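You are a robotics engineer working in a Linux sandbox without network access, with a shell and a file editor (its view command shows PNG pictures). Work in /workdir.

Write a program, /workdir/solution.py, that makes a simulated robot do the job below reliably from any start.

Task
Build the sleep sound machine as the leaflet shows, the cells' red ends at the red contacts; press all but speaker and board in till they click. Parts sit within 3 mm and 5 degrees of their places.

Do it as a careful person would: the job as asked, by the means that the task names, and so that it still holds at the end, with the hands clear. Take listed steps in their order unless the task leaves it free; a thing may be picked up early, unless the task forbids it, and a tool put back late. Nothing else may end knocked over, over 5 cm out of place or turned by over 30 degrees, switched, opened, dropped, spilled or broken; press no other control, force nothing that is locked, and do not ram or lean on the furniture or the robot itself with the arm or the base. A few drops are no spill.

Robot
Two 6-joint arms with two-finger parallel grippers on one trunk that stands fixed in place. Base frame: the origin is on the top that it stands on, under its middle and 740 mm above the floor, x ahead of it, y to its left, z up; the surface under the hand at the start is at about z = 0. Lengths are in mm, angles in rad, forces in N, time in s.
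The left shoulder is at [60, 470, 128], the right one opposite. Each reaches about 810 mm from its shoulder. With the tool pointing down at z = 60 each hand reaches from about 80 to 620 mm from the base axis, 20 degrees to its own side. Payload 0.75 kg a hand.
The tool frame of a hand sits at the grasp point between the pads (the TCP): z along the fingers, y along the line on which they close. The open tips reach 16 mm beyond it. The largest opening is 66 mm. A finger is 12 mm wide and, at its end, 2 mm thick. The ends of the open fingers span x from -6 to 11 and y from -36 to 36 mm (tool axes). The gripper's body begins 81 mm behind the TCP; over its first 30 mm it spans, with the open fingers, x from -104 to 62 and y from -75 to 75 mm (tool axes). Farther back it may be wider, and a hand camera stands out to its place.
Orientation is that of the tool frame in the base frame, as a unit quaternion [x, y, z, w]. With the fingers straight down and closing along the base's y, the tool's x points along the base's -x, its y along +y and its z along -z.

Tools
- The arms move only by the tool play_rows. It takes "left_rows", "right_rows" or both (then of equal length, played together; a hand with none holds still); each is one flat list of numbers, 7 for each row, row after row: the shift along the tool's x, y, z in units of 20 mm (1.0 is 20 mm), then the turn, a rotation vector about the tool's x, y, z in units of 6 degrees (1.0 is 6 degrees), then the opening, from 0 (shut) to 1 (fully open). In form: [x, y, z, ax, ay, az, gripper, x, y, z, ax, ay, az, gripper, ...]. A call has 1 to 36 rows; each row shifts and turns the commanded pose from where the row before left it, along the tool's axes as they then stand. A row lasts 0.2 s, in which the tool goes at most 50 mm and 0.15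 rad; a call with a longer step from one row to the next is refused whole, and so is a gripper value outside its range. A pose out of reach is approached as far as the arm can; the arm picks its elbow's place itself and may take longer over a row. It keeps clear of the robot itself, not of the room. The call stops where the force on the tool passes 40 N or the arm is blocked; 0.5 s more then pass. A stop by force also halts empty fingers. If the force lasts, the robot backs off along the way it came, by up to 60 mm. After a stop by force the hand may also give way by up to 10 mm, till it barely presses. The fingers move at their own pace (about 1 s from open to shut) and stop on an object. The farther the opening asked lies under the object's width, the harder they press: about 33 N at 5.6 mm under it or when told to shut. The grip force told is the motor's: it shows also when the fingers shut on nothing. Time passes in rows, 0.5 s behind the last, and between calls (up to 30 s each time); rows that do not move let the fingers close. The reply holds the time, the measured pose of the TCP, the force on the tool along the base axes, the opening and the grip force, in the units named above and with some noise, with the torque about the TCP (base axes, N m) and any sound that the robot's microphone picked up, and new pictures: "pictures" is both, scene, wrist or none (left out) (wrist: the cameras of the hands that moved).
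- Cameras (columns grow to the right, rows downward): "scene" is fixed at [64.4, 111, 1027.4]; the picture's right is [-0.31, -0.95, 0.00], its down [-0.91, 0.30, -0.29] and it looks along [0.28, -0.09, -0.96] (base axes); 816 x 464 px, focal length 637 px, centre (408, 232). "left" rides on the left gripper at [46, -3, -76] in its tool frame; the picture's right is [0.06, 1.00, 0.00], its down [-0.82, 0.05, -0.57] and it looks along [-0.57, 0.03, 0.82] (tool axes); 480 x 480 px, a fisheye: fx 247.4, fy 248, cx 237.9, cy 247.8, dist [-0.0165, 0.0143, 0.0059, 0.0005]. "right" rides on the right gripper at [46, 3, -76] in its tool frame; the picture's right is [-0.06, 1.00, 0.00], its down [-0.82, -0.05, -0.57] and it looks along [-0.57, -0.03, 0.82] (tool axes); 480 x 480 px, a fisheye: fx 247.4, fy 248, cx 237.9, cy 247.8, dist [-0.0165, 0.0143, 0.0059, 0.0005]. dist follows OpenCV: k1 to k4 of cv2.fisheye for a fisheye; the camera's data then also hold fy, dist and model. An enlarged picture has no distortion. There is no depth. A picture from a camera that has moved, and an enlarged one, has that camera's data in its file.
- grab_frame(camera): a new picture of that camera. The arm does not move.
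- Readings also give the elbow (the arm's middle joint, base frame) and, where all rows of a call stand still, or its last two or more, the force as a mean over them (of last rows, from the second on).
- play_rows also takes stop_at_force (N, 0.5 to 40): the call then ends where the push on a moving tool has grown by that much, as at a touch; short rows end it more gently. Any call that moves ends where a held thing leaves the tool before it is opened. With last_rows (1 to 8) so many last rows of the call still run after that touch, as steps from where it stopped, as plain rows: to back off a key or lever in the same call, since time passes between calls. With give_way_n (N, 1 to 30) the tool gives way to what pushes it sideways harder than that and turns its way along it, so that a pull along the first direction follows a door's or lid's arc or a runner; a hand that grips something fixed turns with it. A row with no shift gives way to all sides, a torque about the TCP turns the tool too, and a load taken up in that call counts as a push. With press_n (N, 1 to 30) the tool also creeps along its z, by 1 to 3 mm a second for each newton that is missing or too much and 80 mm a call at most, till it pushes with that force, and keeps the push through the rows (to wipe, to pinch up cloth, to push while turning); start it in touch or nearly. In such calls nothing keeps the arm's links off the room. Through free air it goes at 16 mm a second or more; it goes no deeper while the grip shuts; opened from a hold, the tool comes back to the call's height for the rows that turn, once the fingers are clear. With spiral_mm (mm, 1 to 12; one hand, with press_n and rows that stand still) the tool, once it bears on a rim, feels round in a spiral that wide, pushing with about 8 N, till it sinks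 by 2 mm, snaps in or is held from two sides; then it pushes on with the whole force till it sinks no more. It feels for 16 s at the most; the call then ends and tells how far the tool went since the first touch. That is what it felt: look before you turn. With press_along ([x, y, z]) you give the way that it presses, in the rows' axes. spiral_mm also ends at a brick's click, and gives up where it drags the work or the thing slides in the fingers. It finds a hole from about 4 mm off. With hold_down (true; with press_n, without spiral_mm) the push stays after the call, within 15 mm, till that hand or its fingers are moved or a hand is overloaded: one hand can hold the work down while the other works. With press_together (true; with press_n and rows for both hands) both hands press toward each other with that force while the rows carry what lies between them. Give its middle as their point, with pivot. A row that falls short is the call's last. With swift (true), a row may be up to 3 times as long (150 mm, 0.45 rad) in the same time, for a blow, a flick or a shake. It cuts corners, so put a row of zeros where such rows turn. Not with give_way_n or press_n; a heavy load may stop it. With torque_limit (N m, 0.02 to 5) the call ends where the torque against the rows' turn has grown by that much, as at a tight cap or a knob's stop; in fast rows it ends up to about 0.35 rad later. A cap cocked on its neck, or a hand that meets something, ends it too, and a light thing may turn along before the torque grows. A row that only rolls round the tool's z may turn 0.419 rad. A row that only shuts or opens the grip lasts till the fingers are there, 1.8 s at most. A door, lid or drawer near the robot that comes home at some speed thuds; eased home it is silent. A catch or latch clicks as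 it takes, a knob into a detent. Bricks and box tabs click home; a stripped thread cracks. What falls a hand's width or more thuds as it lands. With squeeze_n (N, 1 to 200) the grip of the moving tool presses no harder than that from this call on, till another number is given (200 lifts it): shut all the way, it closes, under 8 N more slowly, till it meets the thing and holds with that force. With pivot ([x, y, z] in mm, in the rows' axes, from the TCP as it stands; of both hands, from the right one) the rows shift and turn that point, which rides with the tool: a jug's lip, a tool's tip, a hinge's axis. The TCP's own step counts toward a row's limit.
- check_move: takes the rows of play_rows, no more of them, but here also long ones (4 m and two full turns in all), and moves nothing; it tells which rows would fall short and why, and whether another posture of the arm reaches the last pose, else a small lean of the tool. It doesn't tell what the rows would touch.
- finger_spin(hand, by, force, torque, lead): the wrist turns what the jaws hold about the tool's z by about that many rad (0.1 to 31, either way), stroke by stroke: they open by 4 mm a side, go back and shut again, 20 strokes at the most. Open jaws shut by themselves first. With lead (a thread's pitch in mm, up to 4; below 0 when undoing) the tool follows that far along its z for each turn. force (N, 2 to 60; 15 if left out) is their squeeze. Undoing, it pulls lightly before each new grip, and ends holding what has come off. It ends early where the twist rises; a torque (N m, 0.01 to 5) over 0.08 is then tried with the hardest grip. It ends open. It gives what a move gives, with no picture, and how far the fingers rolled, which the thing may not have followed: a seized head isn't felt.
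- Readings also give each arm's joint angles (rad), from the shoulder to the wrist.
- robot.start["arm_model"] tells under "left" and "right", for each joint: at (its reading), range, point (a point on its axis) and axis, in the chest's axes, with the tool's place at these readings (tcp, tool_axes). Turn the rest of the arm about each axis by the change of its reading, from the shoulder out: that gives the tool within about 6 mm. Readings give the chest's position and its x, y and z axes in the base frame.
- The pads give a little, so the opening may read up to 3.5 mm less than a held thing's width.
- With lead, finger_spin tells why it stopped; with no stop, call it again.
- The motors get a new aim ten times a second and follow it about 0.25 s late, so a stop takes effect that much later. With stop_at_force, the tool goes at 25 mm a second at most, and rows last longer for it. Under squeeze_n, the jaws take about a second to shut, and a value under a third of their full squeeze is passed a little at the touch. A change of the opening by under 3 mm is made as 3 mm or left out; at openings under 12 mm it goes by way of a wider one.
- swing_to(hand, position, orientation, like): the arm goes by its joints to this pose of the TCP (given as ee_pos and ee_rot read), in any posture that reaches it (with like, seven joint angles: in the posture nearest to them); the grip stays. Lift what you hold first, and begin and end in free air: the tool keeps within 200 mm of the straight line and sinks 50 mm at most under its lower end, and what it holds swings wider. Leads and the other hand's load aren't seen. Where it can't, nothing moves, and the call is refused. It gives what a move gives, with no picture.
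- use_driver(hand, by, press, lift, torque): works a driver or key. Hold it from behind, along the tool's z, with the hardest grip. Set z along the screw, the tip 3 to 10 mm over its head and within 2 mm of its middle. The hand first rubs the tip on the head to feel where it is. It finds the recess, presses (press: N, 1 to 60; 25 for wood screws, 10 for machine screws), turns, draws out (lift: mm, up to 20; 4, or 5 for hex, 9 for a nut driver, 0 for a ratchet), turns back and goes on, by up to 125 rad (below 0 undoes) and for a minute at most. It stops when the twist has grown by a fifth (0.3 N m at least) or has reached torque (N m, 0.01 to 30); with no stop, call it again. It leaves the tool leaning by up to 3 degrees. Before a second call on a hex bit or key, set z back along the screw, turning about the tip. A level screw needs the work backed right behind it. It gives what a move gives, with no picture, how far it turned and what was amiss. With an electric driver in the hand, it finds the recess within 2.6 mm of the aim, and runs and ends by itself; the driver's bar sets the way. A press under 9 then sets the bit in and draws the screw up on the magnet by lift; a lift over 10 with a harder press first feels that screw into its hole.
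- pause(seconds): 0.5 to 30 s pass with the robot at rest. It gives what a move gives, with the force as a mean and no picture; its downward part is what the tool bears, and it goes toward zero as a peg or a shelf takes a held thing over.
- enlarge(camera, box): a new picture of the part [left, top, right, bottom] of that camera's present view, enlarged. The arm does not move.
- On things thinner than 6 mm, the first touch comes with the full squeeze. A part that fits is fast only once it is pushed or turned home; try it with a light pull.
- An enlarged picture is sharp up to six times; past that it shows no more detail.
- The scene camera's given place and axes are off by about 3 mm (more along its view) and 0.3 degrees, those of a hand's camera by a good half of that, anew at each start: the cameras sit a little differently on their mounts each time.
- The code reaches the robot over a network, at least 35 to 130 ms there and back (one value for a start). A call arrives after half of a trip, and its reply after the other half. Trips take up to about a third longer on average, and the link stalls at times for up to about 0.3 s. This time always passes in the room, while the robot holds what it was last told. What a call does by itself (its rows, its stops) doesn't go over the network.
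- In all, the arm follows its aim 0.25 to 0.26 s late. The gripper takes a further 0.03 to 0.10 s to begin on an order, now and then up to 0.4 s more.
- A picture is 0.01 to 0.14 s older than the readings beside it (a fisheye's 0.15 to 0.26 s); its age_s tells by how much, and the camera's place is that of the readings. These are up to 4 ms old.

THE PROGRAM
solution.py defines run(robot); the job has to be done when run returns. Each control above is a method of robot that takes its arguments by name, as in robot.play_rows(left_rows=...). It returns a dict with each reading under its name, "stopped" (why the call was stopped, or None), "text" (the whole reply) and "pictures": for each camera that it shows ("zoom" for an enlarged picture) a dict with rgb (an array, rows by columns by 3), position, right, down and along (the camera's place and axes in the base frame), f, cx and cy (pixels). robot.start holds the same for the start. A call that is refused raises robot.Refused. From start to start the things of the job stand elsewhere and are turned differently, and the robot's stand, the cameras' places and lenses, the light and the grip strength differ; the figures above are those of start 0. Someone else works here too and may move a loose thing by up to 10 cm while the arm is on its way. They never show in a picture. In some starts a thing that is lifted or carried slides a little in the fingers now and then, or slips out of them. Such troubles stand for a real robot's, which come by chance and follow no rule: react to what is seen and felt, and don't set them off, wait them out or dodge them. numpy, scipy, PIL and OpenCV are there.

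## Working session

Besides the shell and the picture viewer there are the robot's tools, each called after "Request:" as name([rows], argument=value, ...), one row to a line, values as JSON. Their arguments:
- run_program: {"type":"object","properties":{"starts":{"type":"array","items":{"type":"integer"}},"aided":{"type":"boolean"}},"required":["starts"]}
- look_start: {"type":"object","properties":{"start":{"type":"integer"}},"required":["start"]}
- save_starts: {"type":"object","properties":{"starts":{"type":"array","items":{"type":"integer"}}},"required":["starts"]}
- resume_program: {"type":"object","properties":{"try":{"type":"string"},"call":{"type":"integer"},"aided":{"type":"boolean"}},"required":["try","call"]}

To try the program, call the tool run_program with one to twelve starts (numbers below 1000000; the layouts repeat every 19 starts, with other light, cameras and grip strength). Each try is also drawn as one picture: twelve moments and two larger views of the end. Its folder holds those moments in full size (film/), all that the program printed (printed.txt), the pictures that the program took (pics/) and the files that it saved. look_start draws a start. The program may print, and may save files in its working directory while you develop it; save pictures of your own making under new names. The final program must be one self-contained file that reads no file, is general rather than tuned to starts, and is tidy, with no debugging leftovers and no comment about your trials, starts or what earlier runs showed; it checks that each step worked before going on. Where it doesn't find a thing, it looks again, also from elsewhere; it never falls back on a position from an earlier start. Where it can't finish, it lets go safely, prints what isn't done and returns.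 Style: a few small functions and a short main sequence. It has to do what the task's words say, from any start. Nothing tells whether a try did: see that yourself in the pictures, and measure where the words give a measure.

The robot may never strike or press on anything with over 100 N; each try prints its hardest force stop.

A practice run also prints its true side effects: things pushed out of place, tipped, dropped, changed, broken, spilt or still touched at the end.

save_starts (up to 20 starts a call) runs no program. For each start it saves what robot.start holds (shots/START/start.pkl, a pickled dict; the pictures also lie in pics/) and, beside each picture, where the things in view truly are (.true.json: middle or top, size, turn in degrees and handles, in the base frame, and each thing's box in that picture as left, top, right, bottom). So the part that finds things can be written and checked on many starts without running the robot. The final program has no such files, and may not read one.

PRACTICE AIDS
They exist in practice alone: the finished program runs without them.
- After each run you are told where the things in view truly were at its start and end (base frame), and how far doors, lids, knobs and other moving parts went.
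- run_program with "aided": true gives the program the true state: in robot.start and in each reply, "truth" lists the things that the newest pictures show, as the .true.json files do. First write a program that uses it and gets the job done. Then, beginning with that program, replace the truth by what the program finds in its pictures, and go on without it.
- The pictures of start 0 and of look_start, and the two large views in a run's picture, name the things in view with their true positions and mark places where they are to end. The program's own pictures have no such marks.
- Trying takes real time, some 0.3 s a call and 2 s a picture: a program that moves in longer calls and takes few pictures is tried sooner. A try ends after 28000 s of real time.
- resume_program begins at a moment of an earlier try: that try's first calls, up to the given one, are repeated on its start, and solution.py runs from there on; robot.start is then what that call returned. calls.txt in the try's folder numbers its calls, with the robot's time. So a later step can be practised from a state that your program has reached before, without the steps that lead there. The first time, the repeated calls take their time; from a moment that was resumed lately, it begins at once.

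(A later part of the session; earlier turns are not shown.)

```bash
cd /workdir; ls; cat src/a_geometry.py src/b_parts.py
```

```text
__pycache__
ba.py
base.py
core.py
dev.py
devrun.py
ed.py
exp1.py
exp2.py
exp3.py
exp4.py
exp5.py
find.py
harness.py
job.py
kin.py
lay.py
lg.sh
mk.py
models.py
mont.py
p.py
pics
refine.py
runs
s2.py
shots
show.py
sol.py
solution.py
src
src_v1
st.py
start0
t1.py
t2.py
t3.py
t4.py
t5.py
t6.py
t7.py
tb.py
tc.py
tf.py
th.py
th2.py
tl.py
tl2.py
tp.py
ts.py
tv.py
tw.py
v.py
vis.py
vv.py
wrap.py
"""Builds the sleep sound machine with two arms, guided by their hand cameras.

Each arm first learns the errors of its joint readings from several views of the chassis. Every part
is then found by its colour, measured by the edges of its shape, picked, measured again in the
fingers, lowered into its seat and pressed till it clicks. Poses are 4 x 4 matrices, lengths in mm.
"""
from contextlib import suppress
from dataclasses import dataclass, field

import cv2
import numpy as np
from scipy import fft
from scipy.optimize import least_squares
from scipy.spatial.transform import Rotation

DEG = np.pi / 180
BOTH = (-1, 1)
UP = np.array([0, 0, 1.])
SIDES = {'left': 1, 'right': -1}
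note = lambda *a, **k: None  # dev


class Trouble(Exception):
    """A step did not work."""


# ---------------------------------------------------------------- poses

def frame(R=np.eye(3), p=(0, 0, 0)):
    T = np.eye(4)
    T[:3, :3], T[:3, 3] = R, p
    return T


def about(axis, angle):
    """The turn about x, y or z (0, 1, 2)."""
    R, i, j = np.eye(3), (axis + 1) % 3, (axis + 2) % 3
    R[i, i] = R[j, j] = np.cos(angle)
    R[j, i], R[i, j] = np.sin(angle), -np.sin(angle)
    return R


def at(x=0, y=0, z=0, yaw=0):
    return frame(about(2, yaw), (x, y, z))


def inv(T):
    return frame(T[:3, :3].T, -T[:3, :3].T @ T[:3, 3])


def apply(T, points):
    return np.asarray(points, float) @ T[:3, :3].T + T[:3, 3]


def to_vector(T):
    return np.r_[T[:3, 3], Rotation.from_matrix(T[:3, :3]).as_rotvec()]


def to_pose(v):
    return frame(Rotation.from_rotvec(v[3:]).as_matrix(), v[:3])


def blend(A, B, t):
    return A @ to_pose(to_vector(inv(A) @ B) * t)


def yaw_of(T):
    return np.arctan2(T[1, 0], T[0, 0])


def levelled(T):
    return at(*T[:2, 3], yaw=yaw_of(T))


def apart(A, B):
    return np.linalg.norm(A[:2, 3] - B[:2, 3])


def over(v):
    return np.maximum(v, 0)


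def spread(sigmas, F=np.eye(4)):
    """The covariance of a pose whose errors are `sigmas` along and about the axes of its frame F."""
    R, p = F[:3, :3], F[:3, 3]
    root = np.block([[R, np.cross(p, R.T).T], [0 * R, R]]) * sigmas
    return root @ root.T


# ---------------------------------------------------------------- the arms' build

ELBOW_OFFSET, LINK, HAND, TIP = 59.55, 300, 199.65, 16
STIFFNESS = np.array([400, 380, 200, 80, 80, 80]) * 1e3
ROW_UNIT = np.array([20] * 3 + [6 * DEG] * 3)
OPEN = 66


def shoulder(side):
    return np.array([60, 470. * SIDES[side], 128])


def forward(side, q):
    """The tool's pose at these joint angles, and how its position moves with each joint."""
    s, R, p, axes, pivots = SIDES[side], np.eye(3), shoulder(side), [], []
    links = [(0, 0, 0), (ELBOW_OFFSET, 0, LINK), (0, 0, LINK), (0, 0, 0), (0, 0, 0), (0, 0, HAND)]
    for angle, axis, link in zip(q, (2, 1, 1, 2, 1, 2), links):
        sign = -s if axis == 2 else 1
        axes.append(sign * R[:, axis])
        pivots.append(p)
        R = R @ about(axis, sign * angle)
        p = p + R @ link
    return frame(R, p), np.cross(axes, p - pivots)


def wrist(side, T):
    return T[:3, 3] - HAND * T[:3, 2] - shoulder(side)


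def joints(side, T):
    s, w, upper = SIDES[side], wrist(side, T), np.hypot(ELBOW_OFFSET, LINK)
    heading, out, far = np.arctan2(w[1], w[0]), np.hypot(w[0], w[1]), np.linalg.norm(w)
    lean = np.arctan2(out, w[2]) - np.arccos(np.clip((upper**2 + far**2 - LINK**2) / (2 * upper * far), -1, 1))
    fore = np.arctan2(out - upper * np.sin(lean), w[2] - upper * np.cos(lean))
    lift = lean - np.arctan2(ELBOW_OFFSET, LINK)
    M = (about(2, heading) @ about(1, fore)).T @ T[:3, :3]
    return np.array([-s * heading, lift, fore - lift, -s * np.arctan2(M[1, 2], M[0, 2]),
                     np.arccos(np.clip(M[2, 2], -1, 1)), -s * np.arctan2(M[2, 1], -M[2, 0])])


def camera_mount(side):
    s = SIDES[side]
    R = Rotation.align_vectors([[.0603 * s, .9982, 0], [-.5736, .0346 * s, .8184]], [[1, 0, 0], [0, 0, 1]])[0]
    return frame(R.as_matrix(), [46.3, -2.75 * s, -75.6])


def hand_points(opening):
    """Points on the hand's outside in the tool frame: 24 on the fingers' ends, then the rest."""
    ends = [[x, y * (opening / 2 + thick * k), z] for y in BOTH for k in (0, 1)
            for z, thick, xs in ((TIP, 2, (-2.7, 9.3)), (4, 6.5, (-4.5, 12)), (-10, 12, (-6, 15))) for x in xs]
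    roots = [[x, y * (opening / 2 + 25), -40] for x in (-14, 22) for y in BOTH]
    body = [[x, y, z] for x in (-104, -60, -20, 20, 62) for y in (-75, -38, 0, 38, 75) for z in (-81, -111)]
    return np.array(ends + roots + body)


def awkwardness(side, T, opening, obstacles=()):
    """How bad a tool pose is: far reach, elbow out, joints near their stops, the hand close to things."""
    q, reach, P = joints(side, T), np.linalg.norm(wrist(side, T)), apply(T, hand_points(opening))
    elbow = (25 - LINK * np.sin(q[1])) * abs(np.sin(q[0])) + 50 * abs(np.cos(q[0]))
    cost = .15 * over(reach - 560) + 10 * over(reach - 592) + .3 * over(elbow - 70) + 2 * over(elbow - 105)
    cost += 1e3 * over([abs(q[3]) - 2.75, abs(q[5]) - 2.75, q[4] - 2.05, .35 - q[4], q[2] - 2.9]).sum()
    cost += 3 * over(80 - np.hypot(*P.T[:2]).min()) + 1.5 * over(118 - np.hypot(*(P - shoulder(side)).T[:2]).min())
    cost += .2 * over(P[:, 0].max() - 460) + 5 * over(25 - P[24:, 2].min())
    return cost + sum(over(4 - clearance(shape, apply(inv(X), P)).min()) ** 2 for shape, X in obstacles)


# ---------------------------------------------------------------- the parts

PLAIN, DARK, RED, GREEN, PURPLE, CREAM, BLUE, TEAL, ORANGE = range(9)
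# How a surface of each colour differs from a plain one in log red, green and blue, where that is sure.
CONTRAST = np.array([[0, 0, 0], [-1, -1, -1], [1.2, -.6, -.6], [-.9, .9, 0], [.2, -.9, .7],
                     [0, 0, 0], [0, 0, 0], [-.9, .45, .45], [1.1, 0, -1.1]])
# Each colour's direction in (log red / green, log blue / green) from the table's grey, and its least strength.
HUES = {RED: (1, 0, .3), GREEN: (-.87, -.5, .07), PURPLE: (.5, .87, .25), CREAM: (.65, -.76, .035),
        BLUE: (-.74, .67, .24), TEAL: (-1, -.06, .2), ORANGE: (.73, -.68, .25)}
AROUND = np.array([[np.cos(a), np.sin(a)] for a in (np.arange(180) + .5) * 2 * DEG])


def block(x, y, half_x, half_y, bottom, top, colour, corner=0, bevel=0, rounded=False):
    """An upright solid. A shape is an array of these; one without height is a mark or a hole."""
    return [x, y, half_x, half_y, corner, bottom, top, colour, bevel, rounded]


def disc(x, y, radius, bottom, top, colour, bevel=0):
    return block(x, y, radius, radius, bottom, top, colour, radius, bevel)


def outline(solid):
    return solid[:2] + np.sign(AROUND) * (solid[2:4] - solid[4]) + solid[4] * AROUND


def corners(shape, margin=0):
    return np.array([[*p, z] for s in shape for p in (outline(s) + margin * AROUND)[7::15] for z in s[5:7]])


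def clearance(shape, points):
    middle = np.c_[shape[:, :2], shape[:, 5:7].mean(1)]
    d = np.abs(points[:, None] - middle) - np.c_[shape[:, 2:4] - shape[:, 4:5], shape[:, 6] - middle[:, 2]]
    return np.maximum(np.linalg.norm(over(d[..., :2]), axis=2) - shape[:, 4], d[..., 2])


def moved(shape, T):
    return shape + np.r_[T[:2, 3], 0, 0, 0, T[2, 3], T[2, 3], 0, 0, 0]


CHASSIS = np.array([
    block(0, 0, 80, 29, 0, 5.56, DARK, 9), block(0, 0, 76.6, 25.6, 5.56, 9.65, DARK, 5.8, 1.2, True),
    disc(-50, 0, 16, 9.65, 21, DARK), disc(-50, 0, 13.9, 21, 21, DARK),
    *[disc(x, 17 * s, 4, 9.65, 26, DARK) for x in (-12, 68) for s in BOTH],
    *[disc(x, -17, 2, 26, 31.5, DARK) for x in (-12, 68)],
    *[block(x, y * s, 2.8, 1.34, 9.65, 16.7, DARK) for x in (9, 47) for y in (4, 22) for s in BOTH],
    *[block(x, 13 * s, 1.5, 5, 9.65, 22.3, colour) for x, colour in ((.55, DARK), (55.9, RED)) for s in BOTH],
    *[block(38.9, 13 * s, *half, 9.65, 9.65, RED) for half in ((3.95, .96), (.96, 3.95)) for s in BOTH]])
CELL = np.array([disc(0, 0, 6.9, -25, 12.15, PURPLE), disc(0, 0, 6.9, 12.15, 23.95, RED)])
SPEAKER = np.array([disc(0, 0, 22.5, 20.7, 29.7, PLAIN), disc(0, 0, 20.35, 29.7, 29.7, DARK)])
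SHAFTS = np.array([disc(-35, 0, 2, 7, 22.6, PLAIN), *[disc(x, -10, 3, 7, 26.4, PLAIN) for x in (-8, 28)]])
BOARD = np.array([
    block(0, 0, 46, 23, 0, 0, GREEN), *[disc(40 * s, -17, 2.4, 0, 0, PLAIN) for s in BOTH], *SHAFTS,
    block(-35, 0, 3.9, 3.9, 0, 7, DARK), *[block(x, -10, 5.9, 5.9, 0, 7, PLAIN) for x in (-8, 28)],
    block(10, 15, 13.4, 4.95, 0, 8, DARK, 3.7), block(-20, 12, 6, 4, 0, 1.5, DARK), disc(32, 8, 3, 0, 8.3, DARK)])
COVER = np.array([
    block(0, 0, 79.9, 28.9, 0, 37.4, CREAM, 9, 1.84, True), block(38, 15, 14, 5.5, 37.4, 37.4, DARK),
    disc(-50, 0, 22.55, 37.4, 40.8, CREAM), disc(-50, 0, 19.15, 40.8, 40.8, PLAIN),
    disc(-7, 0, 3.5, 37.4, 37.4, DARK), *[disc(x, -10, 4.6, 37.4, 37.4, DARK) for x in (20, 56)]])
GRILLE = np.array([disc(0, 0, 23.5, 5.7, 15, BLUE, 2.3)])
CARTRIDGE = np.array([block(0, 0, 13, 4.5, 8.4, 37, TEAL, 1.8, 1)])
BUTTON = np.array([disc(0, 0, 7, 0, 13, ORANGE, 1)])
KNOB = np.array([disc(0, 0, 10.87, 0, 15.85, DARK, .92)])


@dataclass(eq=False)
class Part:
    name: str
    shape: np.ndarray
    colours: list            # what it is found by
    least_match: float       # below this a sighting is not trusted
    grips: list              # each: point, how far the tips pass it, direction of closing, width
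    side: str = None         # the hand that fits it
    seat: np.ndarray = field(default_factory=frame)  # its place on the chassis
    hover: float = 0         # the height over the seat at which it is lined up,
    proud: float = 0         # above which it stands on a rim,
    catch: float = 0         # and at which its catch holds it up till it is pressed; 0 if it has none
    presses: list = ()       # where fingertips can press it home
    period: int = 360        # degrees after which it looks the same; 0 if it is round
    rests_at: float = 0      # its origin over the surface that it lies on
    tilt: float = .004       # how far from level it may lie
    axes: np.ndarray = field(default_factory=frame)  # of its shape
    placed: bool = False     # it has been let go in its seat,
    home: bool = False       # and checked there


def parts_in_order():
    """The leaflet's steps."""
    cells = [Part('cell', CELL, [PURPLE, RED], 1.1, [((0, 0, 0), 3.5, 0, 14)], 'left', at(28, y, 16.7), 17, 8, 3,
                  [(-14, 0, 7), (14, 0, 7)], rests_at=7, axes=frame(about(1, np.pi / 2))) for y in (13, -13)]
    speaker = Part('speaker', SPEAKER, [DARK], 1.6, [((0, 0, 26), 5, 0, 45)], 'left', at(-50, 0, 9.65), 16, 4, period=0)
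    board = Part('board', BOARD, [GREEN], 1, [((-8, -10, 4.5), 2.5, closing, 11.8) for closing in (0, 90)],
                 'left', at(28, 0, 27.6), 12, 3, rests_at=10, tilt=.13)
    cover = Part('cover', COVER, [CREAM], 1.35, [((0, 0, 26), 10, 0, 58)], 'right', at(0, 0, 5.56), 36, 8, 2.5,
                 [(-17, 0, 37.4), (38, -3, 37.4)])
    grille = Part('grille', GRILLE, [BLUE], .95, [((0, 0, 10.5), 3, 0, 47)], 'right', at(-50, 0, 40.7), 11, 4.5, 2,
                  [(0, 0, 15)], period=0)
    cartridge = Part('cartridge', CARTRIDGE, [TEAL], 1, [((0, 0, 27), 8, 0, 9), ((0, 0, 27), 8, 90, 26)],
                     'right', at(38, 15, 28.8), 19, 10, 4, [(0, 0, 37)], period=180, rests_at=.5)
    button = Part('button', BUTTON, [ORANGE], 1, [((0, 0, 9), 4.5, 0, 14)], 'right', at(-7, 0, 43.2), 12, 5, 2,
                  [(0, 0, 13)], period=0)
    knobs = [Part('knob', KNOB, [DARK], 1.2, [((0, 0, 11), 5, 0, 22)], 'right', at(x, -10, 44), 15, 7, 1.5,
                  [(0, 0, 16)], period=0) for x in (20, 56)]
    return [*cells, speaker, board, cover, grille, cartridge, button, *knobs]


def machine(parts):
    """The chassis with what has been placed on it so far, as one part."""
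    placed = [p for p in parts if p.placed and p.shape is not CELL]
    shape, colour = CHASSIS, DARK
    if any(p.shape is COVER for p in placed):
        _, board, *placed = placed
        shafts = moved(SHAFTS, board.seat)
        shafts[:, 5] = placed[0].seat[2, 3] + COVER[0, 6]
        shape, colour = np.vstack([CHASSIS[:1], shafts]), CREAM
    shape = np.vstack([shape] + [moved(p.shape, p.seat) for p in placed])
    return Part('chassis', shape, [colour], .9 if placed else 1.2, [((0, 0, 7.5), 3, 0, 58)])
```

```bash
cd /workdir; cat src/c_vision.py src/d_arm.py
```

```text
# ---------------------------------------------------------------- pictures

class Picture:
    """A pinhole picture with the camera's pose; `hidden` marks what the hand or its load covers."""

    def __init__(self, rgb, focal, centre, pose):
        self.rgb, self.focal, self.centre, self.pose = rgb, focal, np.array(centre) - .5, pose
        self.hidden = np.zeros(rgb.shape[:2], np.uint8)
        smooth = cv2.blur(rgb, (1, 7))
        self.grain = max(.5, np.median(np.linalg.norm(smooth[:, 2:] - smooth[:, :-2], axis=2)))

    def pixels(self, T, points):
        P = apply(inv(self.pose) @ T, points)
        return self.centre + self.focal * P[..., :2] / np.maximum(P[..., 2:], 1)

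    def shows(self, pixels):
        inside = ((pixels > 4) & (pixels < np.array(self.rgb.shape[1::-1]) - 5)).all(-1)
        return inside & (sample(self.hidden, pixels)[..., 0] == 0)

    def fill(self, image, T, points, value):
        hull = cv2.convexHull((np.clip(self.pixels(T, points), -5e3, 5e3) * 16).round().astype(np.int32))
        cv2.fillConvexPoly(image, hull, value, shift=4)

    def paint(self, shape, T):
        """Draws a shape from back to front. Gives the layer in each pixel, and the solids in the layers' order."""
        eye, layers = (inv(T) @ self.pose)[:3, 3], np.zeros_like(self.hidden)
        order = np.lexsort((-np.linalg.norm(shape[:, :2] - eye[:2], axis=1), shape[:, 6] > shape[:, 5],
                            np.round(shape[:, 5] * np.sign(eye[2] - shape[:, 5].mean()))))
        for layer, s in enumerate(shape[order], 1):
            rings = [np.c_[(outline(s) - inset * AROUND)[::4], np.full(45, z)]
                     for z, inset in ((s[5], 0), (s[6] - s[8], 0), (s[6], s[8]))]
            self.fill(layers, T, np.vstack(rings), layer)
        return layers, order

    def hide(self, shape, T):
        self.hidden |= cv2.dilate(self.paint(shape, T)[0], np.ones((7, 7), np.uint8))

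    def shrunk(self, factor):
        size = [round(n / factor) for n in self.rgb.shape[1::-1]]
        scale = size[0] / self.rgb.shape[1]
        small = Picture(cv2.resize(self.rgb, size, interpolation=cv2.INTER_AREA), self.focal * scale,
                        (self.centre + .5) * scale, self.pose)
        small.hidden = cv2.resize(self.hidden, size, interpolation=cv2.INTER_NEAREST_EXACT)
        return small

    def from_above(self, centre, half, scale):
        """The square around `centre` as the camera would see it if it looked straight down."""
        steps, eye = (np.arange(int(2 * half * scale)) + .5) / scale - half, self.pose[:3, 3]
        x, y = np.meshgrid(steps, -steps)
        pixels = self.pixels(at(*centre), np.dstack([x, y, 0 * x]))
        smooth = cv2.GaussianBlur(self.rgb, (0, 0), .45 * self.focal / np.linalg.norm(eye - centre) / scale)
        top = Picture(sample(smooth, pixels), scale * (eye - centre)[2], scale * (half + (eye - centre)[:2] * [1, -1]),
                      frame(about(0, np.pi), eye))
        top.hidden[~self.shows(pixels)] = 1
        return top


def sample(image, pixels):
    where = pixels.reshape(len(pixels), -1, 2).astype(np.float32)
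    values = cv2.remap(image, where, None, cv2.INTER_LINEAR, borderMode=cv2.BORDER_REPLICATE)
    return values.reshape(pixels.shape[:-1] + (-1,))


def fisheye_pixels(lens, P):
    off = np.hypot(P[..., :1], P[..., 1:2]) + 1e-9
    angle = np.arctan2(off, P[..., 2:])
    bent = angle * np.polyval([*lens['dist'][::-1], 1], angle**2)
    return np.array([lens['cx'], lens['cy']]) - .5 + bent * P[..., :2] / off * [lens['f'], lens['fy']]


# ---------------------------------------------------------------- measuring by edges

def rim_samples(solid, step):
    """Evenly spaced points on a solid's outline, each with its outward normal."""
    half, radius, rows = solid[2:4] - solid[4], solid[4], []
    on_arc = max(int(np.ceil(radius * np.pi / 2 / step)), 3 * (half.max() < .01))
    for k, corner in enumerate(half * [(1, 1), (-1, 1), (-1, -1), (1, -1)]):
        angles = ((np.arange(on_arc) + .5) / max(on_arc, 1) + k) * np.pi / 2
        rows += [[*corner, np.cos(a), np.sin(a)] for a in angles]
        length, (nx, ny) = 2 * half[k % 2], [(0, 1), (-1, 0), (0, -1), (1, 0)][k]
        count = round(length / step)
        rows += [[*corner + np.array([-ny, nx]) * length * (i + .5) / count, nx, ny] for i in range(count)]
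    rows = np.array(rows).reshape(-1, 4)
    return solid[:2] + rows[:, :2] + radius * rows[:, 2:], rows[:, 2:]


def solid_edges(solid, eye, step):
    """Points on the edges of a solid that face the eye, each followed by the edge's direction."""
    bottom, top, _, bevel, rounded = solid[5:]
    P, normal = rim_samples(solid, step)
    side = ((eye[:2] - P) * normal).sum(1)
    wall, lid, slope = side > 0, eye[2] > top, side + bevel + eye[2] - top > 0
    shows = np.not_equal if rounded else np.logical_or
    rims = [(top, bevel, shows(slope if bevel else wall, lid))]
    rims += [(bottom, 0, wall | (eye[2] < bottom))] * int(top > bottom)
    rims += [(top - bevel, 0, shows(wall, slope))] * int(bevel > 0)
    rows = [np.c_[P - inset * normal, 0 * side + z, -normal[:, 1], normal[:, 0], 0 * side][seen]
            for z, inset, seen in rims]
    ring, count = outline(solid), int((top - bevel - bottom) / step)
    facing = ((ring - eye[:2]) * AROUND).sum(1)
    for p in ring[facing * np.roll(facing, 1) < 0]:
        rows += [[*p, bottom + (top - bevel - bottom) * (i + .5) / count, 0, 0, 1] for i in range(count)]
    return np.vstack(rows)


def visible_edges(picture, shape, T, step):
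    """The edge points that the picture should show: on the shape, as pixels, their normals and contrast."""
    edges = [solid_edges(s, (inv(T) @ picture.pose)[:3, 3], step) for s in shape]
    owner, edges = np.repeat(np.arange(len(shape)), [len(e) for e in edges]), np.vstack(edges)
    pixels = picture.pixels(T, edges[:, :3])
    normals = (picture.pixels(T, edges[:, :3] + .1 * edges[:, 3:]) - pixels)[:, ::-1] * [1, -1]
    normals /= np.linalg.norm(normals, axis=1, keepdims=True) + 1e-9
    layers, order = picture.paint(shape, T)
    beside = [np.clip(pixels + d * normals, 0, len(layers) - 1).round().astype(int) for d in (1.6, -1.6)]
    outer, inner = [layers[p[:, 1], p[:, 0]] for p in beside]
    keep = picture.shows(pixels) & (np.maximum(outer, inner) <= np.argsort(order)[owner] + 1)
    contrast = CONTRAST[np.r_[PLAIN, shape[order, 7]].astype(int)]
    return edges[keep, :3], pixels[keep], normals[keep], (contrast[outer] - contrast[inner])[keep]


def steps_across(picture, pixels, normals, contrast, reach):
    """The six clearest steps in colour along each normal: how far off they lie, and how much they count."""
    offsets, along = np.arange(-reach - 1.5, reach + 1.6, .5), normals[:, ::-1] * [-1, 1]
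    grid = (pixels[:, None, None] + offsets[:, None, None] * normals[:, None, None]
            + np.arange(-3, 3.1, 1.5)[:, None] * along[:, None, None])
    profile = sample(picture.rgb, grid).mean(2)
    jump = np.linalg.norm(profile[:, 4:] - profile[:, :-4], axis=2)
    before, here, after = jump[:, :-2], jump[:, 1:-1], jump[:, 2:]
    change, sure = np.log((profile[:, 5:-1] + 8) / (profile[:, 1:-5] + 8)), np.linalg.norm(contrast, axis=1)[:, None]
    agrees = (change * contrast[:, None]).sum(2) / (np.linalg.norm(change, axis=2) * sure + 1e-9)
    size = here * np.where(sure > 0, np.clip(2.5 * agrees, 0, 1), 1) / picture.grain
    weight = ((here >= after) & (here > before)) * size**2 / (size**2 + 16) * (1 + np.minimum(size / 60, .5))
    where = offsets[3:-3] + .25 * np.clip((before - after) / np.minimum(before - 2 * here + after, -1e-9), -1, 1)
    best = np.argsort(-weight, axis=1)[:, :6]
    return np.take_along_axis(where, best, 1), np.take_along_axis(weight, best, 1)


def best_change(J, where, weight, prior, so_far, guesses, widths):
    """Improves many guessed changes of pose at once, and keeps the one that puts most edges on steps."""
    cell, rows = max(np.abs(where).max() + 3, 6) / 60, np.arange(len(J))
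    JJ = (J[:, :, None] * J[:, None]).reshape(len(J), -1)
    for width in widths:
        pull = weight[:, None] * np.exp(-.5 * ((np.arange(-60, 61)[:, None] * cell - where[:, None]) / width) ** 2)
        strength, nearest = pull.max(2) / (2 * width**2), np.take_along_axis(where, pull.argmax(2), 1)
        for _ in range(3):
            k = np.clip(np.round(guesses @ J.T / cell).astype(int) + 60, 0, 120)
            W = strength[rows, k]
            goal = (W * nearest[rows, k]) @ J - prior @ so_far
            guesses = np.linalg.solve((W @ JJ).reshape(-1, 6, 6) + prior, goal[..., None])[..., 0]
        hits = (weight * np.exp(-.5 * (((guesses @ J.T)[..., None] - where) / width) ** 2)).max(2)
        ranks = np.argsort((((guesses + so_far) @ prior) * (guesses + so_far)).sum(1) - hits.sum(1))
        guesses = guesses[ranks[:max(1, len(ranks) // 2)]]
    return guesses[0], hits[ranks[0]].mean(), (W[ranks[0]] @ JJ).reshape(6, 6)


def fit(picture, shape, start, doubt):
    """Lays a shape's edges on the picture's, near `start`. Gives the pose, the match and its precision."""
    T, step = start, max(.5, np.ptp(corners(shape), axis=0).max() / 90)
    guesses = np.random.default_rng(0).multivariate_normal(np.zeros(6), doubt, 160) * (np.arange(160) > 0)[:, None]
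    for widths in (None, (1.5, .8), (.8, .6)):
        points, pixels, normals, contrast = visible_edges(picture, shape, T, step)
        if len(points) < 25:
            return start, 0, np.zeros((6, 6))
        J = np.transpose([((picture.pixels(T @ to_pose(e), points) - pixels) * normals).sum(1) / 1e-4
                          for e in np.eye(6) * 1e-4])
        reach = 4 if widths else int(np.clip(2.5 * np.percentile((guesses @ J.T).std(0), 80), 5, 30))
        change, match, precision = best_change(
            J, *steps_across(picture, pixels, normals, contrast, reach), np.linalg.inv(doubt),
            to_vector(inv(start) @ T), guesses, widths or (reach / 5 + 1, reach / 12 + 1, 1.2, .8))
        T, guesses = T @ to_pose(change), np.zeros((1, 6))
    return T, match, precision


def measure(picture, part, pose, sigmas, about_frame=np.eye(4), shift=(0, 0, 0)):
    """A part's pose and how well it matches, given a guess, how far that may be off, and a likely shift."""
    start = pose @ part.axes
    shift = np.r_[shift @ start[:3, :3], 0, 0, 0]
    T, match, _ = fit(picture, part.shape, start, spread(sigmas, inv(part.axes) @ about_frame) + np.outer(shift, shift))
    note('fit', picture, part.name, part.shape, start, T, match)  # dev
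    return T @ inv(part.axes), match


# ---------------------------------------------------------------- finding by colour

def chroma(rgb):
    return np.log((rgb[..., ::2] + 4) / (rgb[..., 1:2] + 4))


def chroma_around(picture, part, pose):
    low, high = [f(apply(part.axes, corners(part.shape)), 0) for f in (np.min, np.max)]
    ring = outline(np.array(block(0, 0, *(high - low)[:2] / 2 + 6, 0, 0, PLAIN, 6)))
    pixels = picture.pixels(pose, np.c_[ring, np.full(len(ring), -part.rests_at)])
    shown = picture.shows(pixels)
    return np.median(chroma(sample(picture.rgb, pixels))[shown if shown.any() else ~shown], 0)


def likeness(rgb, grey, colour, size):
    """How much each pixel looks like a colour; dark is what is darker than its surroundings."""
    if colour == DARK:
        light = np.log(rgb.mean(2) + 4)
        return np.minimum((cv2.morphologyEx(light, cv2.MORPH_CLOSE, np.ones((int(size) | 1,) * 2)) - light) / .7, 2)
    (a, b, least), hue = HUES[colour], chroma(rgb) - grey
    along, across = hue @ [a, b], np.abs(hue @ [-b, a])
    return np.clip(1.5 * np.minimum(along / least, 2 - across / (.3 * np.abs(along) + .03)) - 1, 0, 1)


def colour_matches(picture, grey, part, centre, half, yaws, allowed):
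    """Up to three level poses within `half` of `centre` at which the part's coloured outline fits."""
    extent = apply(part.axes, corners(part.shape))
    width, length = np.sort(np.ptp(extent, axis=0)[:2])
    scale, band = min(1.2, 24 / width), cv2.getStructuringElement(cv2.MORPH_ELLIPSE, (9, 9))
    top = picture.from_above(centre + [0, 0, (extent[:, 2].min() + extent[:, 2].max()) / 2], half + length / 2, scale)
    size, shown = (fft.next_fast_len(len(top.rgb) + int(length * scale)),) * 2, 1. - top.hidden
    maps = [fft.rfft2(likeness(top.rgb, grey, colour, 2 * width * scale) * shown, size) for colour in part.colours]
    shown, steps = fft.rfft2(shown, size), fft.fftfreq(size[0], scale / size[0])
    shifts = np.dstack(np.meshgrid(steps, -steps, 0.))

    def mean_under(mask, spectrum):
        kernel = np.conj(fft.rfft2(mask.astype(np.float32), size))
        return fft.irfft2(spectrum * kernel, size) / np.maximum(fft.irfft2(shown * kernel, size), .6 * mask.sum() + 1)

    def scores(T, within):
        layers, order = top.paint(part.shape, T @ part.axes)
        masks = [(np.r_[PLAIN, part.shape[order, 7]][layers] == colour).astype(np.uint8) for colour in part.colours]
        contrast = [mean_under(m - cv2.erode(m, band), f) - mean_under(cv2.dilate(m, band) - m, f)
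                    for m, f in zip(masks, maps)]
        return np.mean(contrast, 0) * (np.abs(shifts).max(2) <= within)

    found, rough = [], np.max([scores(at(*centre, yaw), half) for yaw in yaws], 0)
    while len(found) < 3 and rough.max() > .25:
        shift = shifts[np.unravel_index(rough.argmax(), size)]
        rough[np.linalg.norm(shifts - shift, axis=2) < .7 * length] = 0
        if allowed(centre + shift):
            fine = np.array([scores(at(*centre + shift, yaw), 12) for yaw in yaws])
            k, row, column = np.unravel_index(fine.argmax(), fine.shape)
            found.append((fine.max(), at(*centre + shift + shifts[row, column], yaws[k])))
    return found


def locate(picture, grey, part, centre, half, allowed=lambda p: True, tilt=0, leeway=0):
    """The places near `centre` where the picture shows such a part lying, best first."""
    tilt, on_tray, found = max(tilt, part.tilt), 4 * (part.side is not None), []
    yaws = np.arange(0, part.period or 1, 10) * DEG
    centre = np.r_[centre[:2], on_tray + part.rests_at]
    for colour_match, pose in colour_matches(picture, grey, part, centre, half, yaws, allowed):
        sight = pose[:3, 3] - picture.pose[:3, 3]
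        if on_tray and (chroma_around(picture, part, pose) - grey) @ HUES[BLUE][:2] < .07:
            pose = at(*sight * on_tray / -sight[2]) @ pose
        sigmas, tries = np.array([2, 2, .3, tilt, tilt, .07 if part.period else 1e-3]), []
        depth = 100 * tilt * sight / np.linalg.norm(sight)
        for flip in (0, np.pi)[:1 + (part.period == 360 and len(part.colours) == 1)]:
            first, _ = measure(picture, part, pose @ at(yaw=flip), sigmas, shift=depth)
            tries.append(measure(picture, part, first, sigmas / 3, shift=depth / 3))
        pose, edge_match = max(tries, key=lambda t: t[1])
        note('match', part.name, colour_match, edge_match, pose)  # dev
        if colour_match + edge_match > part.least_match - leeway and all(apart(pose, T) > 10 for _, T in found):
            found.append((colour_match + edge_match, pose))
    return [pose for _, pose in sorted(found, key=lambda f: -f[0])]


# ---------------------------------------------------------------- moving and looking

def line(A, B, step):
    change = to_vector(inv(A) @ B)
    count = int(max(np.linalg.norm(change[:3]) / step, np.linalg.norm(change[3:]) / .1)) + 1
    return [blend(A, B, (k + 1) / count) for k in range(count)]


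def within_reach(side, T):
    w = wrist(side, T)
    return at(*w[:2] * min(0, np.sqrt(596**2 - w[2]**2) / np.hypot(*w[:2]) - 1)) @ T


def sweep(side, A, B):
    """A path that arcs round the trunk and turns the hand as its joints allow."""
    ends = np.array([[np.hypot(*T[:2, 3]), np.arctan2(T[1, 3], T[0, 3]), T[2, 3], *joints(side, T)] for T in (A, B)])
    path = [A]
    for t in np.linspace(0, 1, 201)[1:]:
        out, bearing, z, *q = np.array([1 - t, t]) @ ends
        T = within_reach(side, frame(forward(side, q)[0][:3, :3], about(2, bearing) @ [out, 0, z]))
        change = to_vector(inv(path[-1]) @ T)
        if t == 1 or np.linalg.norm(change[:3]) > 30 or np.linalg.norm(change[3:]) > .11:
            path.append(T)
    return path[1:]


def viewpoint(side, point, distance, spin=0, sideways=0, lean=0):
    """A tool pose from which the hand's camera looks at a point; angles in degrees."""
    s, way, choices = SIDES[side], point - shoulder(side), []
    for pitch in range(-30, 60, 5):
        R = (about(2, np.arctan2(way[1], way[0])) @ about(1, np.pi - pitch * DEG)
             @ about(0, s * sideways * DEG) @ about(2, -s * spin * DEG))
        T = frame(R, point - R @ (camera_mount(side)[:3, 3] + distance * np.array([-.15, 0, .99])))
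        choices.append((awkwardness(side, T, OPEN) + .2 * abs(pitch - lean) + over(85 - T[2, 3]), pitch, T))
    return min(choices)[2]


class Arm:
    """An arm and what it has seen. Its poses are true ones: the errors of its readings are taken out."""

    def __init__(self, robot, side):
        self.robot, self.side, self.reply = robot, side, robot.start
        self.lens = robot.start['pictures'][side]
        self.errors = np.zeros(12)  # of the six joint readings, then of the camera's mount
        self.lag = np.zeros(6)      # by which the joints stay behind on the way down
        self.command, self.opening, self.hold, self.clicked = self.reading(), OPEN, None, False
        self.chassis, self.grey = None, None  # the machine's pose and the table's colour, as this camera sees them
        self.loose, self.to_search = [], []   # parts seen lying about, and places still to look at

    def reading(self):
        return frame(Rotation.from_quat(self.reply[self.side + '_ee_rot']).as_matrix(), self.reply[self.side + '_ee_pos'])

    def width(self):
        return self.reply[self.side + '_gripper_width']

    def offset(self, T, angles):
        return forward(self.side, joints(self.side, T) + angles)[0]

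    def pose(self):
        return self.offset(self.reading(), self.errors[:6])

    def aim(self):
        return self.offset(self.command, self.errors[:6] - self.lag)

    def camera(self, reading, errors):
        return self.offset(reading, errors[:6]) @ camera_mount(self.side) @ to_pose(errors[6:12])

    def play(self, path, **options):
        """Goes through these poses, a row each. Tells whether it came to the end."""
        for first in range(0, len(path), 36):
            rows = []
            for T in path[first:first + 36]:
                row = (to_vector(inv(self.command) @ self.offset(T, self.lag - self.errors[:6])) / ROW_UNIT).round(2)
                self.command = self.command @ to_pose(row * ROW_UNIT)
                rows += [*row.tolist(), self.opening / OPEN]
            self.reply = self.robot.play_rows(**{self.side + '_rows': rows}, **options)
            self.clicked |= any(sound in self.reply['text'] for sound in ('snap', 'click'))
            if self.reply['stopped'] or 'out of reach' in self.reply['text']:
                self.command = self.reading()
                return False
        return True

    def follow(self, path):
        if not self.play(path + path[-1:]):
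            raise Trouble(f"the {self.side} arm was stopped: {self.reply['stopped'] or 'out of reach'}")

    def move(self, T, step=6):
        self.follow(line(self.aim(), T, step))

    def set_opening(self, opening):
        self.opening = min(opening, OPEN)
        self.play([self.aim()])

    def travel(self, T, height=115):
        A = self.aim()
        A_up, T_up = [within_reach(self.side, at(z=over(height - X[2, 3])) @ X) for X in (A, T)]
        self.follow(line(A, A_up, 12) + sweep(self.side, A_up, T_up) + line(T_up, T, 12))

    def park(self):
        T = frame(about(1, np.pi), (340, 430 * SIDES[self.side], 200))
        if apart(self.aim(), T) > 20:
            self.travel(T)

    def descend(self, T, up, farther=0):
        """Comes down to T and farther, at a steady pace and with a run-up that takes up the joints' friction."""
        heights = np.linspace(18, -farther, round(10 + farther / 2))
        path = [self.offset(at(*up * height) @ T, [0, -.0025 * over(height), 0, 0, 0, 0]) for height in heights]
        return self.play(line(self.aim(), path[0], 10) + path)

    def settle(self, T, up, shares=(1, .5, .35)):
        """Comes down to T several times, and learns how far the joints lag."""
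        for share in shares:
            if not self.descend(T, up):
                raise Trouble('the hand met something')
            note('settle', self.pose()[:3, 3] - T[:3, 3])  # dev
            self.lag += share * (joints(self.side, T) - joints(self.side, self.pose()))

    def height_over(self, T):
        return self.pose()[2, 3] - T[2, 3]

    def bear(self, T, force):
        """With the tool held up near T, aims so far beyond that the soft joints press straight down with this force."""
        rest = at(z=self.height_over(T)) @ T
        gives = forward(self.side, joints(self.side, rest))[1] @ [0, 0, -force] / STIFFNESS
        done = self.play(line(self.aim(), self.offset(rest, gives), 3))  # dev
        note('push', force, self, T)  # dev
        return done  # dev
        return self.play(line(self.aim(), self.offset(rest, gives), 3))  # final

    def cover_hand(self, picture, tool):
        """Marks what the fingers hide in a picture that is taken with the tool at this pose."""
        finger = np.array([[9.5, -.3, 16.5], [-3, -.3, 16.5], [9.5, 3, 16.5], [-14, -.3, -50],
                           [22, -.3, -40], [22, 30, -40], [-14, 30, -40]]) + [0, self.width() / 2, 0]
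        for y in BOTH:
            picture.fill(picture.hidden, tool, finger * [1, y, 1], 1)
        return picture

    def look(self, points):
        """An enlarged picture of these points."""
        camera = self.camera(self.reading(), self.errors)
        P = apply(inv(camera), points)
        P = P[:, :2] / np.maximum(P[:, 2:], 1)
        low, high = np.clip(P.min(0), -1.3, 1.1), np.clip(P.max(0), -1.1, 1.3)
        (u, v), half = (low + high) / 2, max(.16, (high - low).max() / 2)
        ends = fisheye_pixels(self.lens, np.array([[[u + x * half, v + y * half, 1] for x in BOTH] for y in BOTH]))
        box = np.clip([ends[:, 0, 0].max(), ends[0, :, 1].max(), ends[:, 1, 0].min(), ends[1, :, 1].min()], 0, 480)
        shot = self.robot.enlarge(camera=self.side, box=box.astype(int).tolist())['pictures']['zoom']
        rgb = cv2.GaussianBlur(shot['rgb'].astype(np.float32), (0, 0), .6)
        picture = self.cover_hand(Picture(rgb, shot['f'], (shot['cx'], shot['cy']), camera), self.pose())
        note('look', self, picture)  # dev
        return picture

    def look_at(self, part, pose, margin):
        return self.look(apply(pose @ part.axes, corners(part.shape, margin)))

    def look_around(self, place, half=150):
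        self.travel(viewpoint(self.side, np.r_[place[:2], 0], 2.1 * half), 130)
        return self.look([[place[0] + x * half, place[1] + y * half, 0] for x in BOTH for y in BOTH])
```

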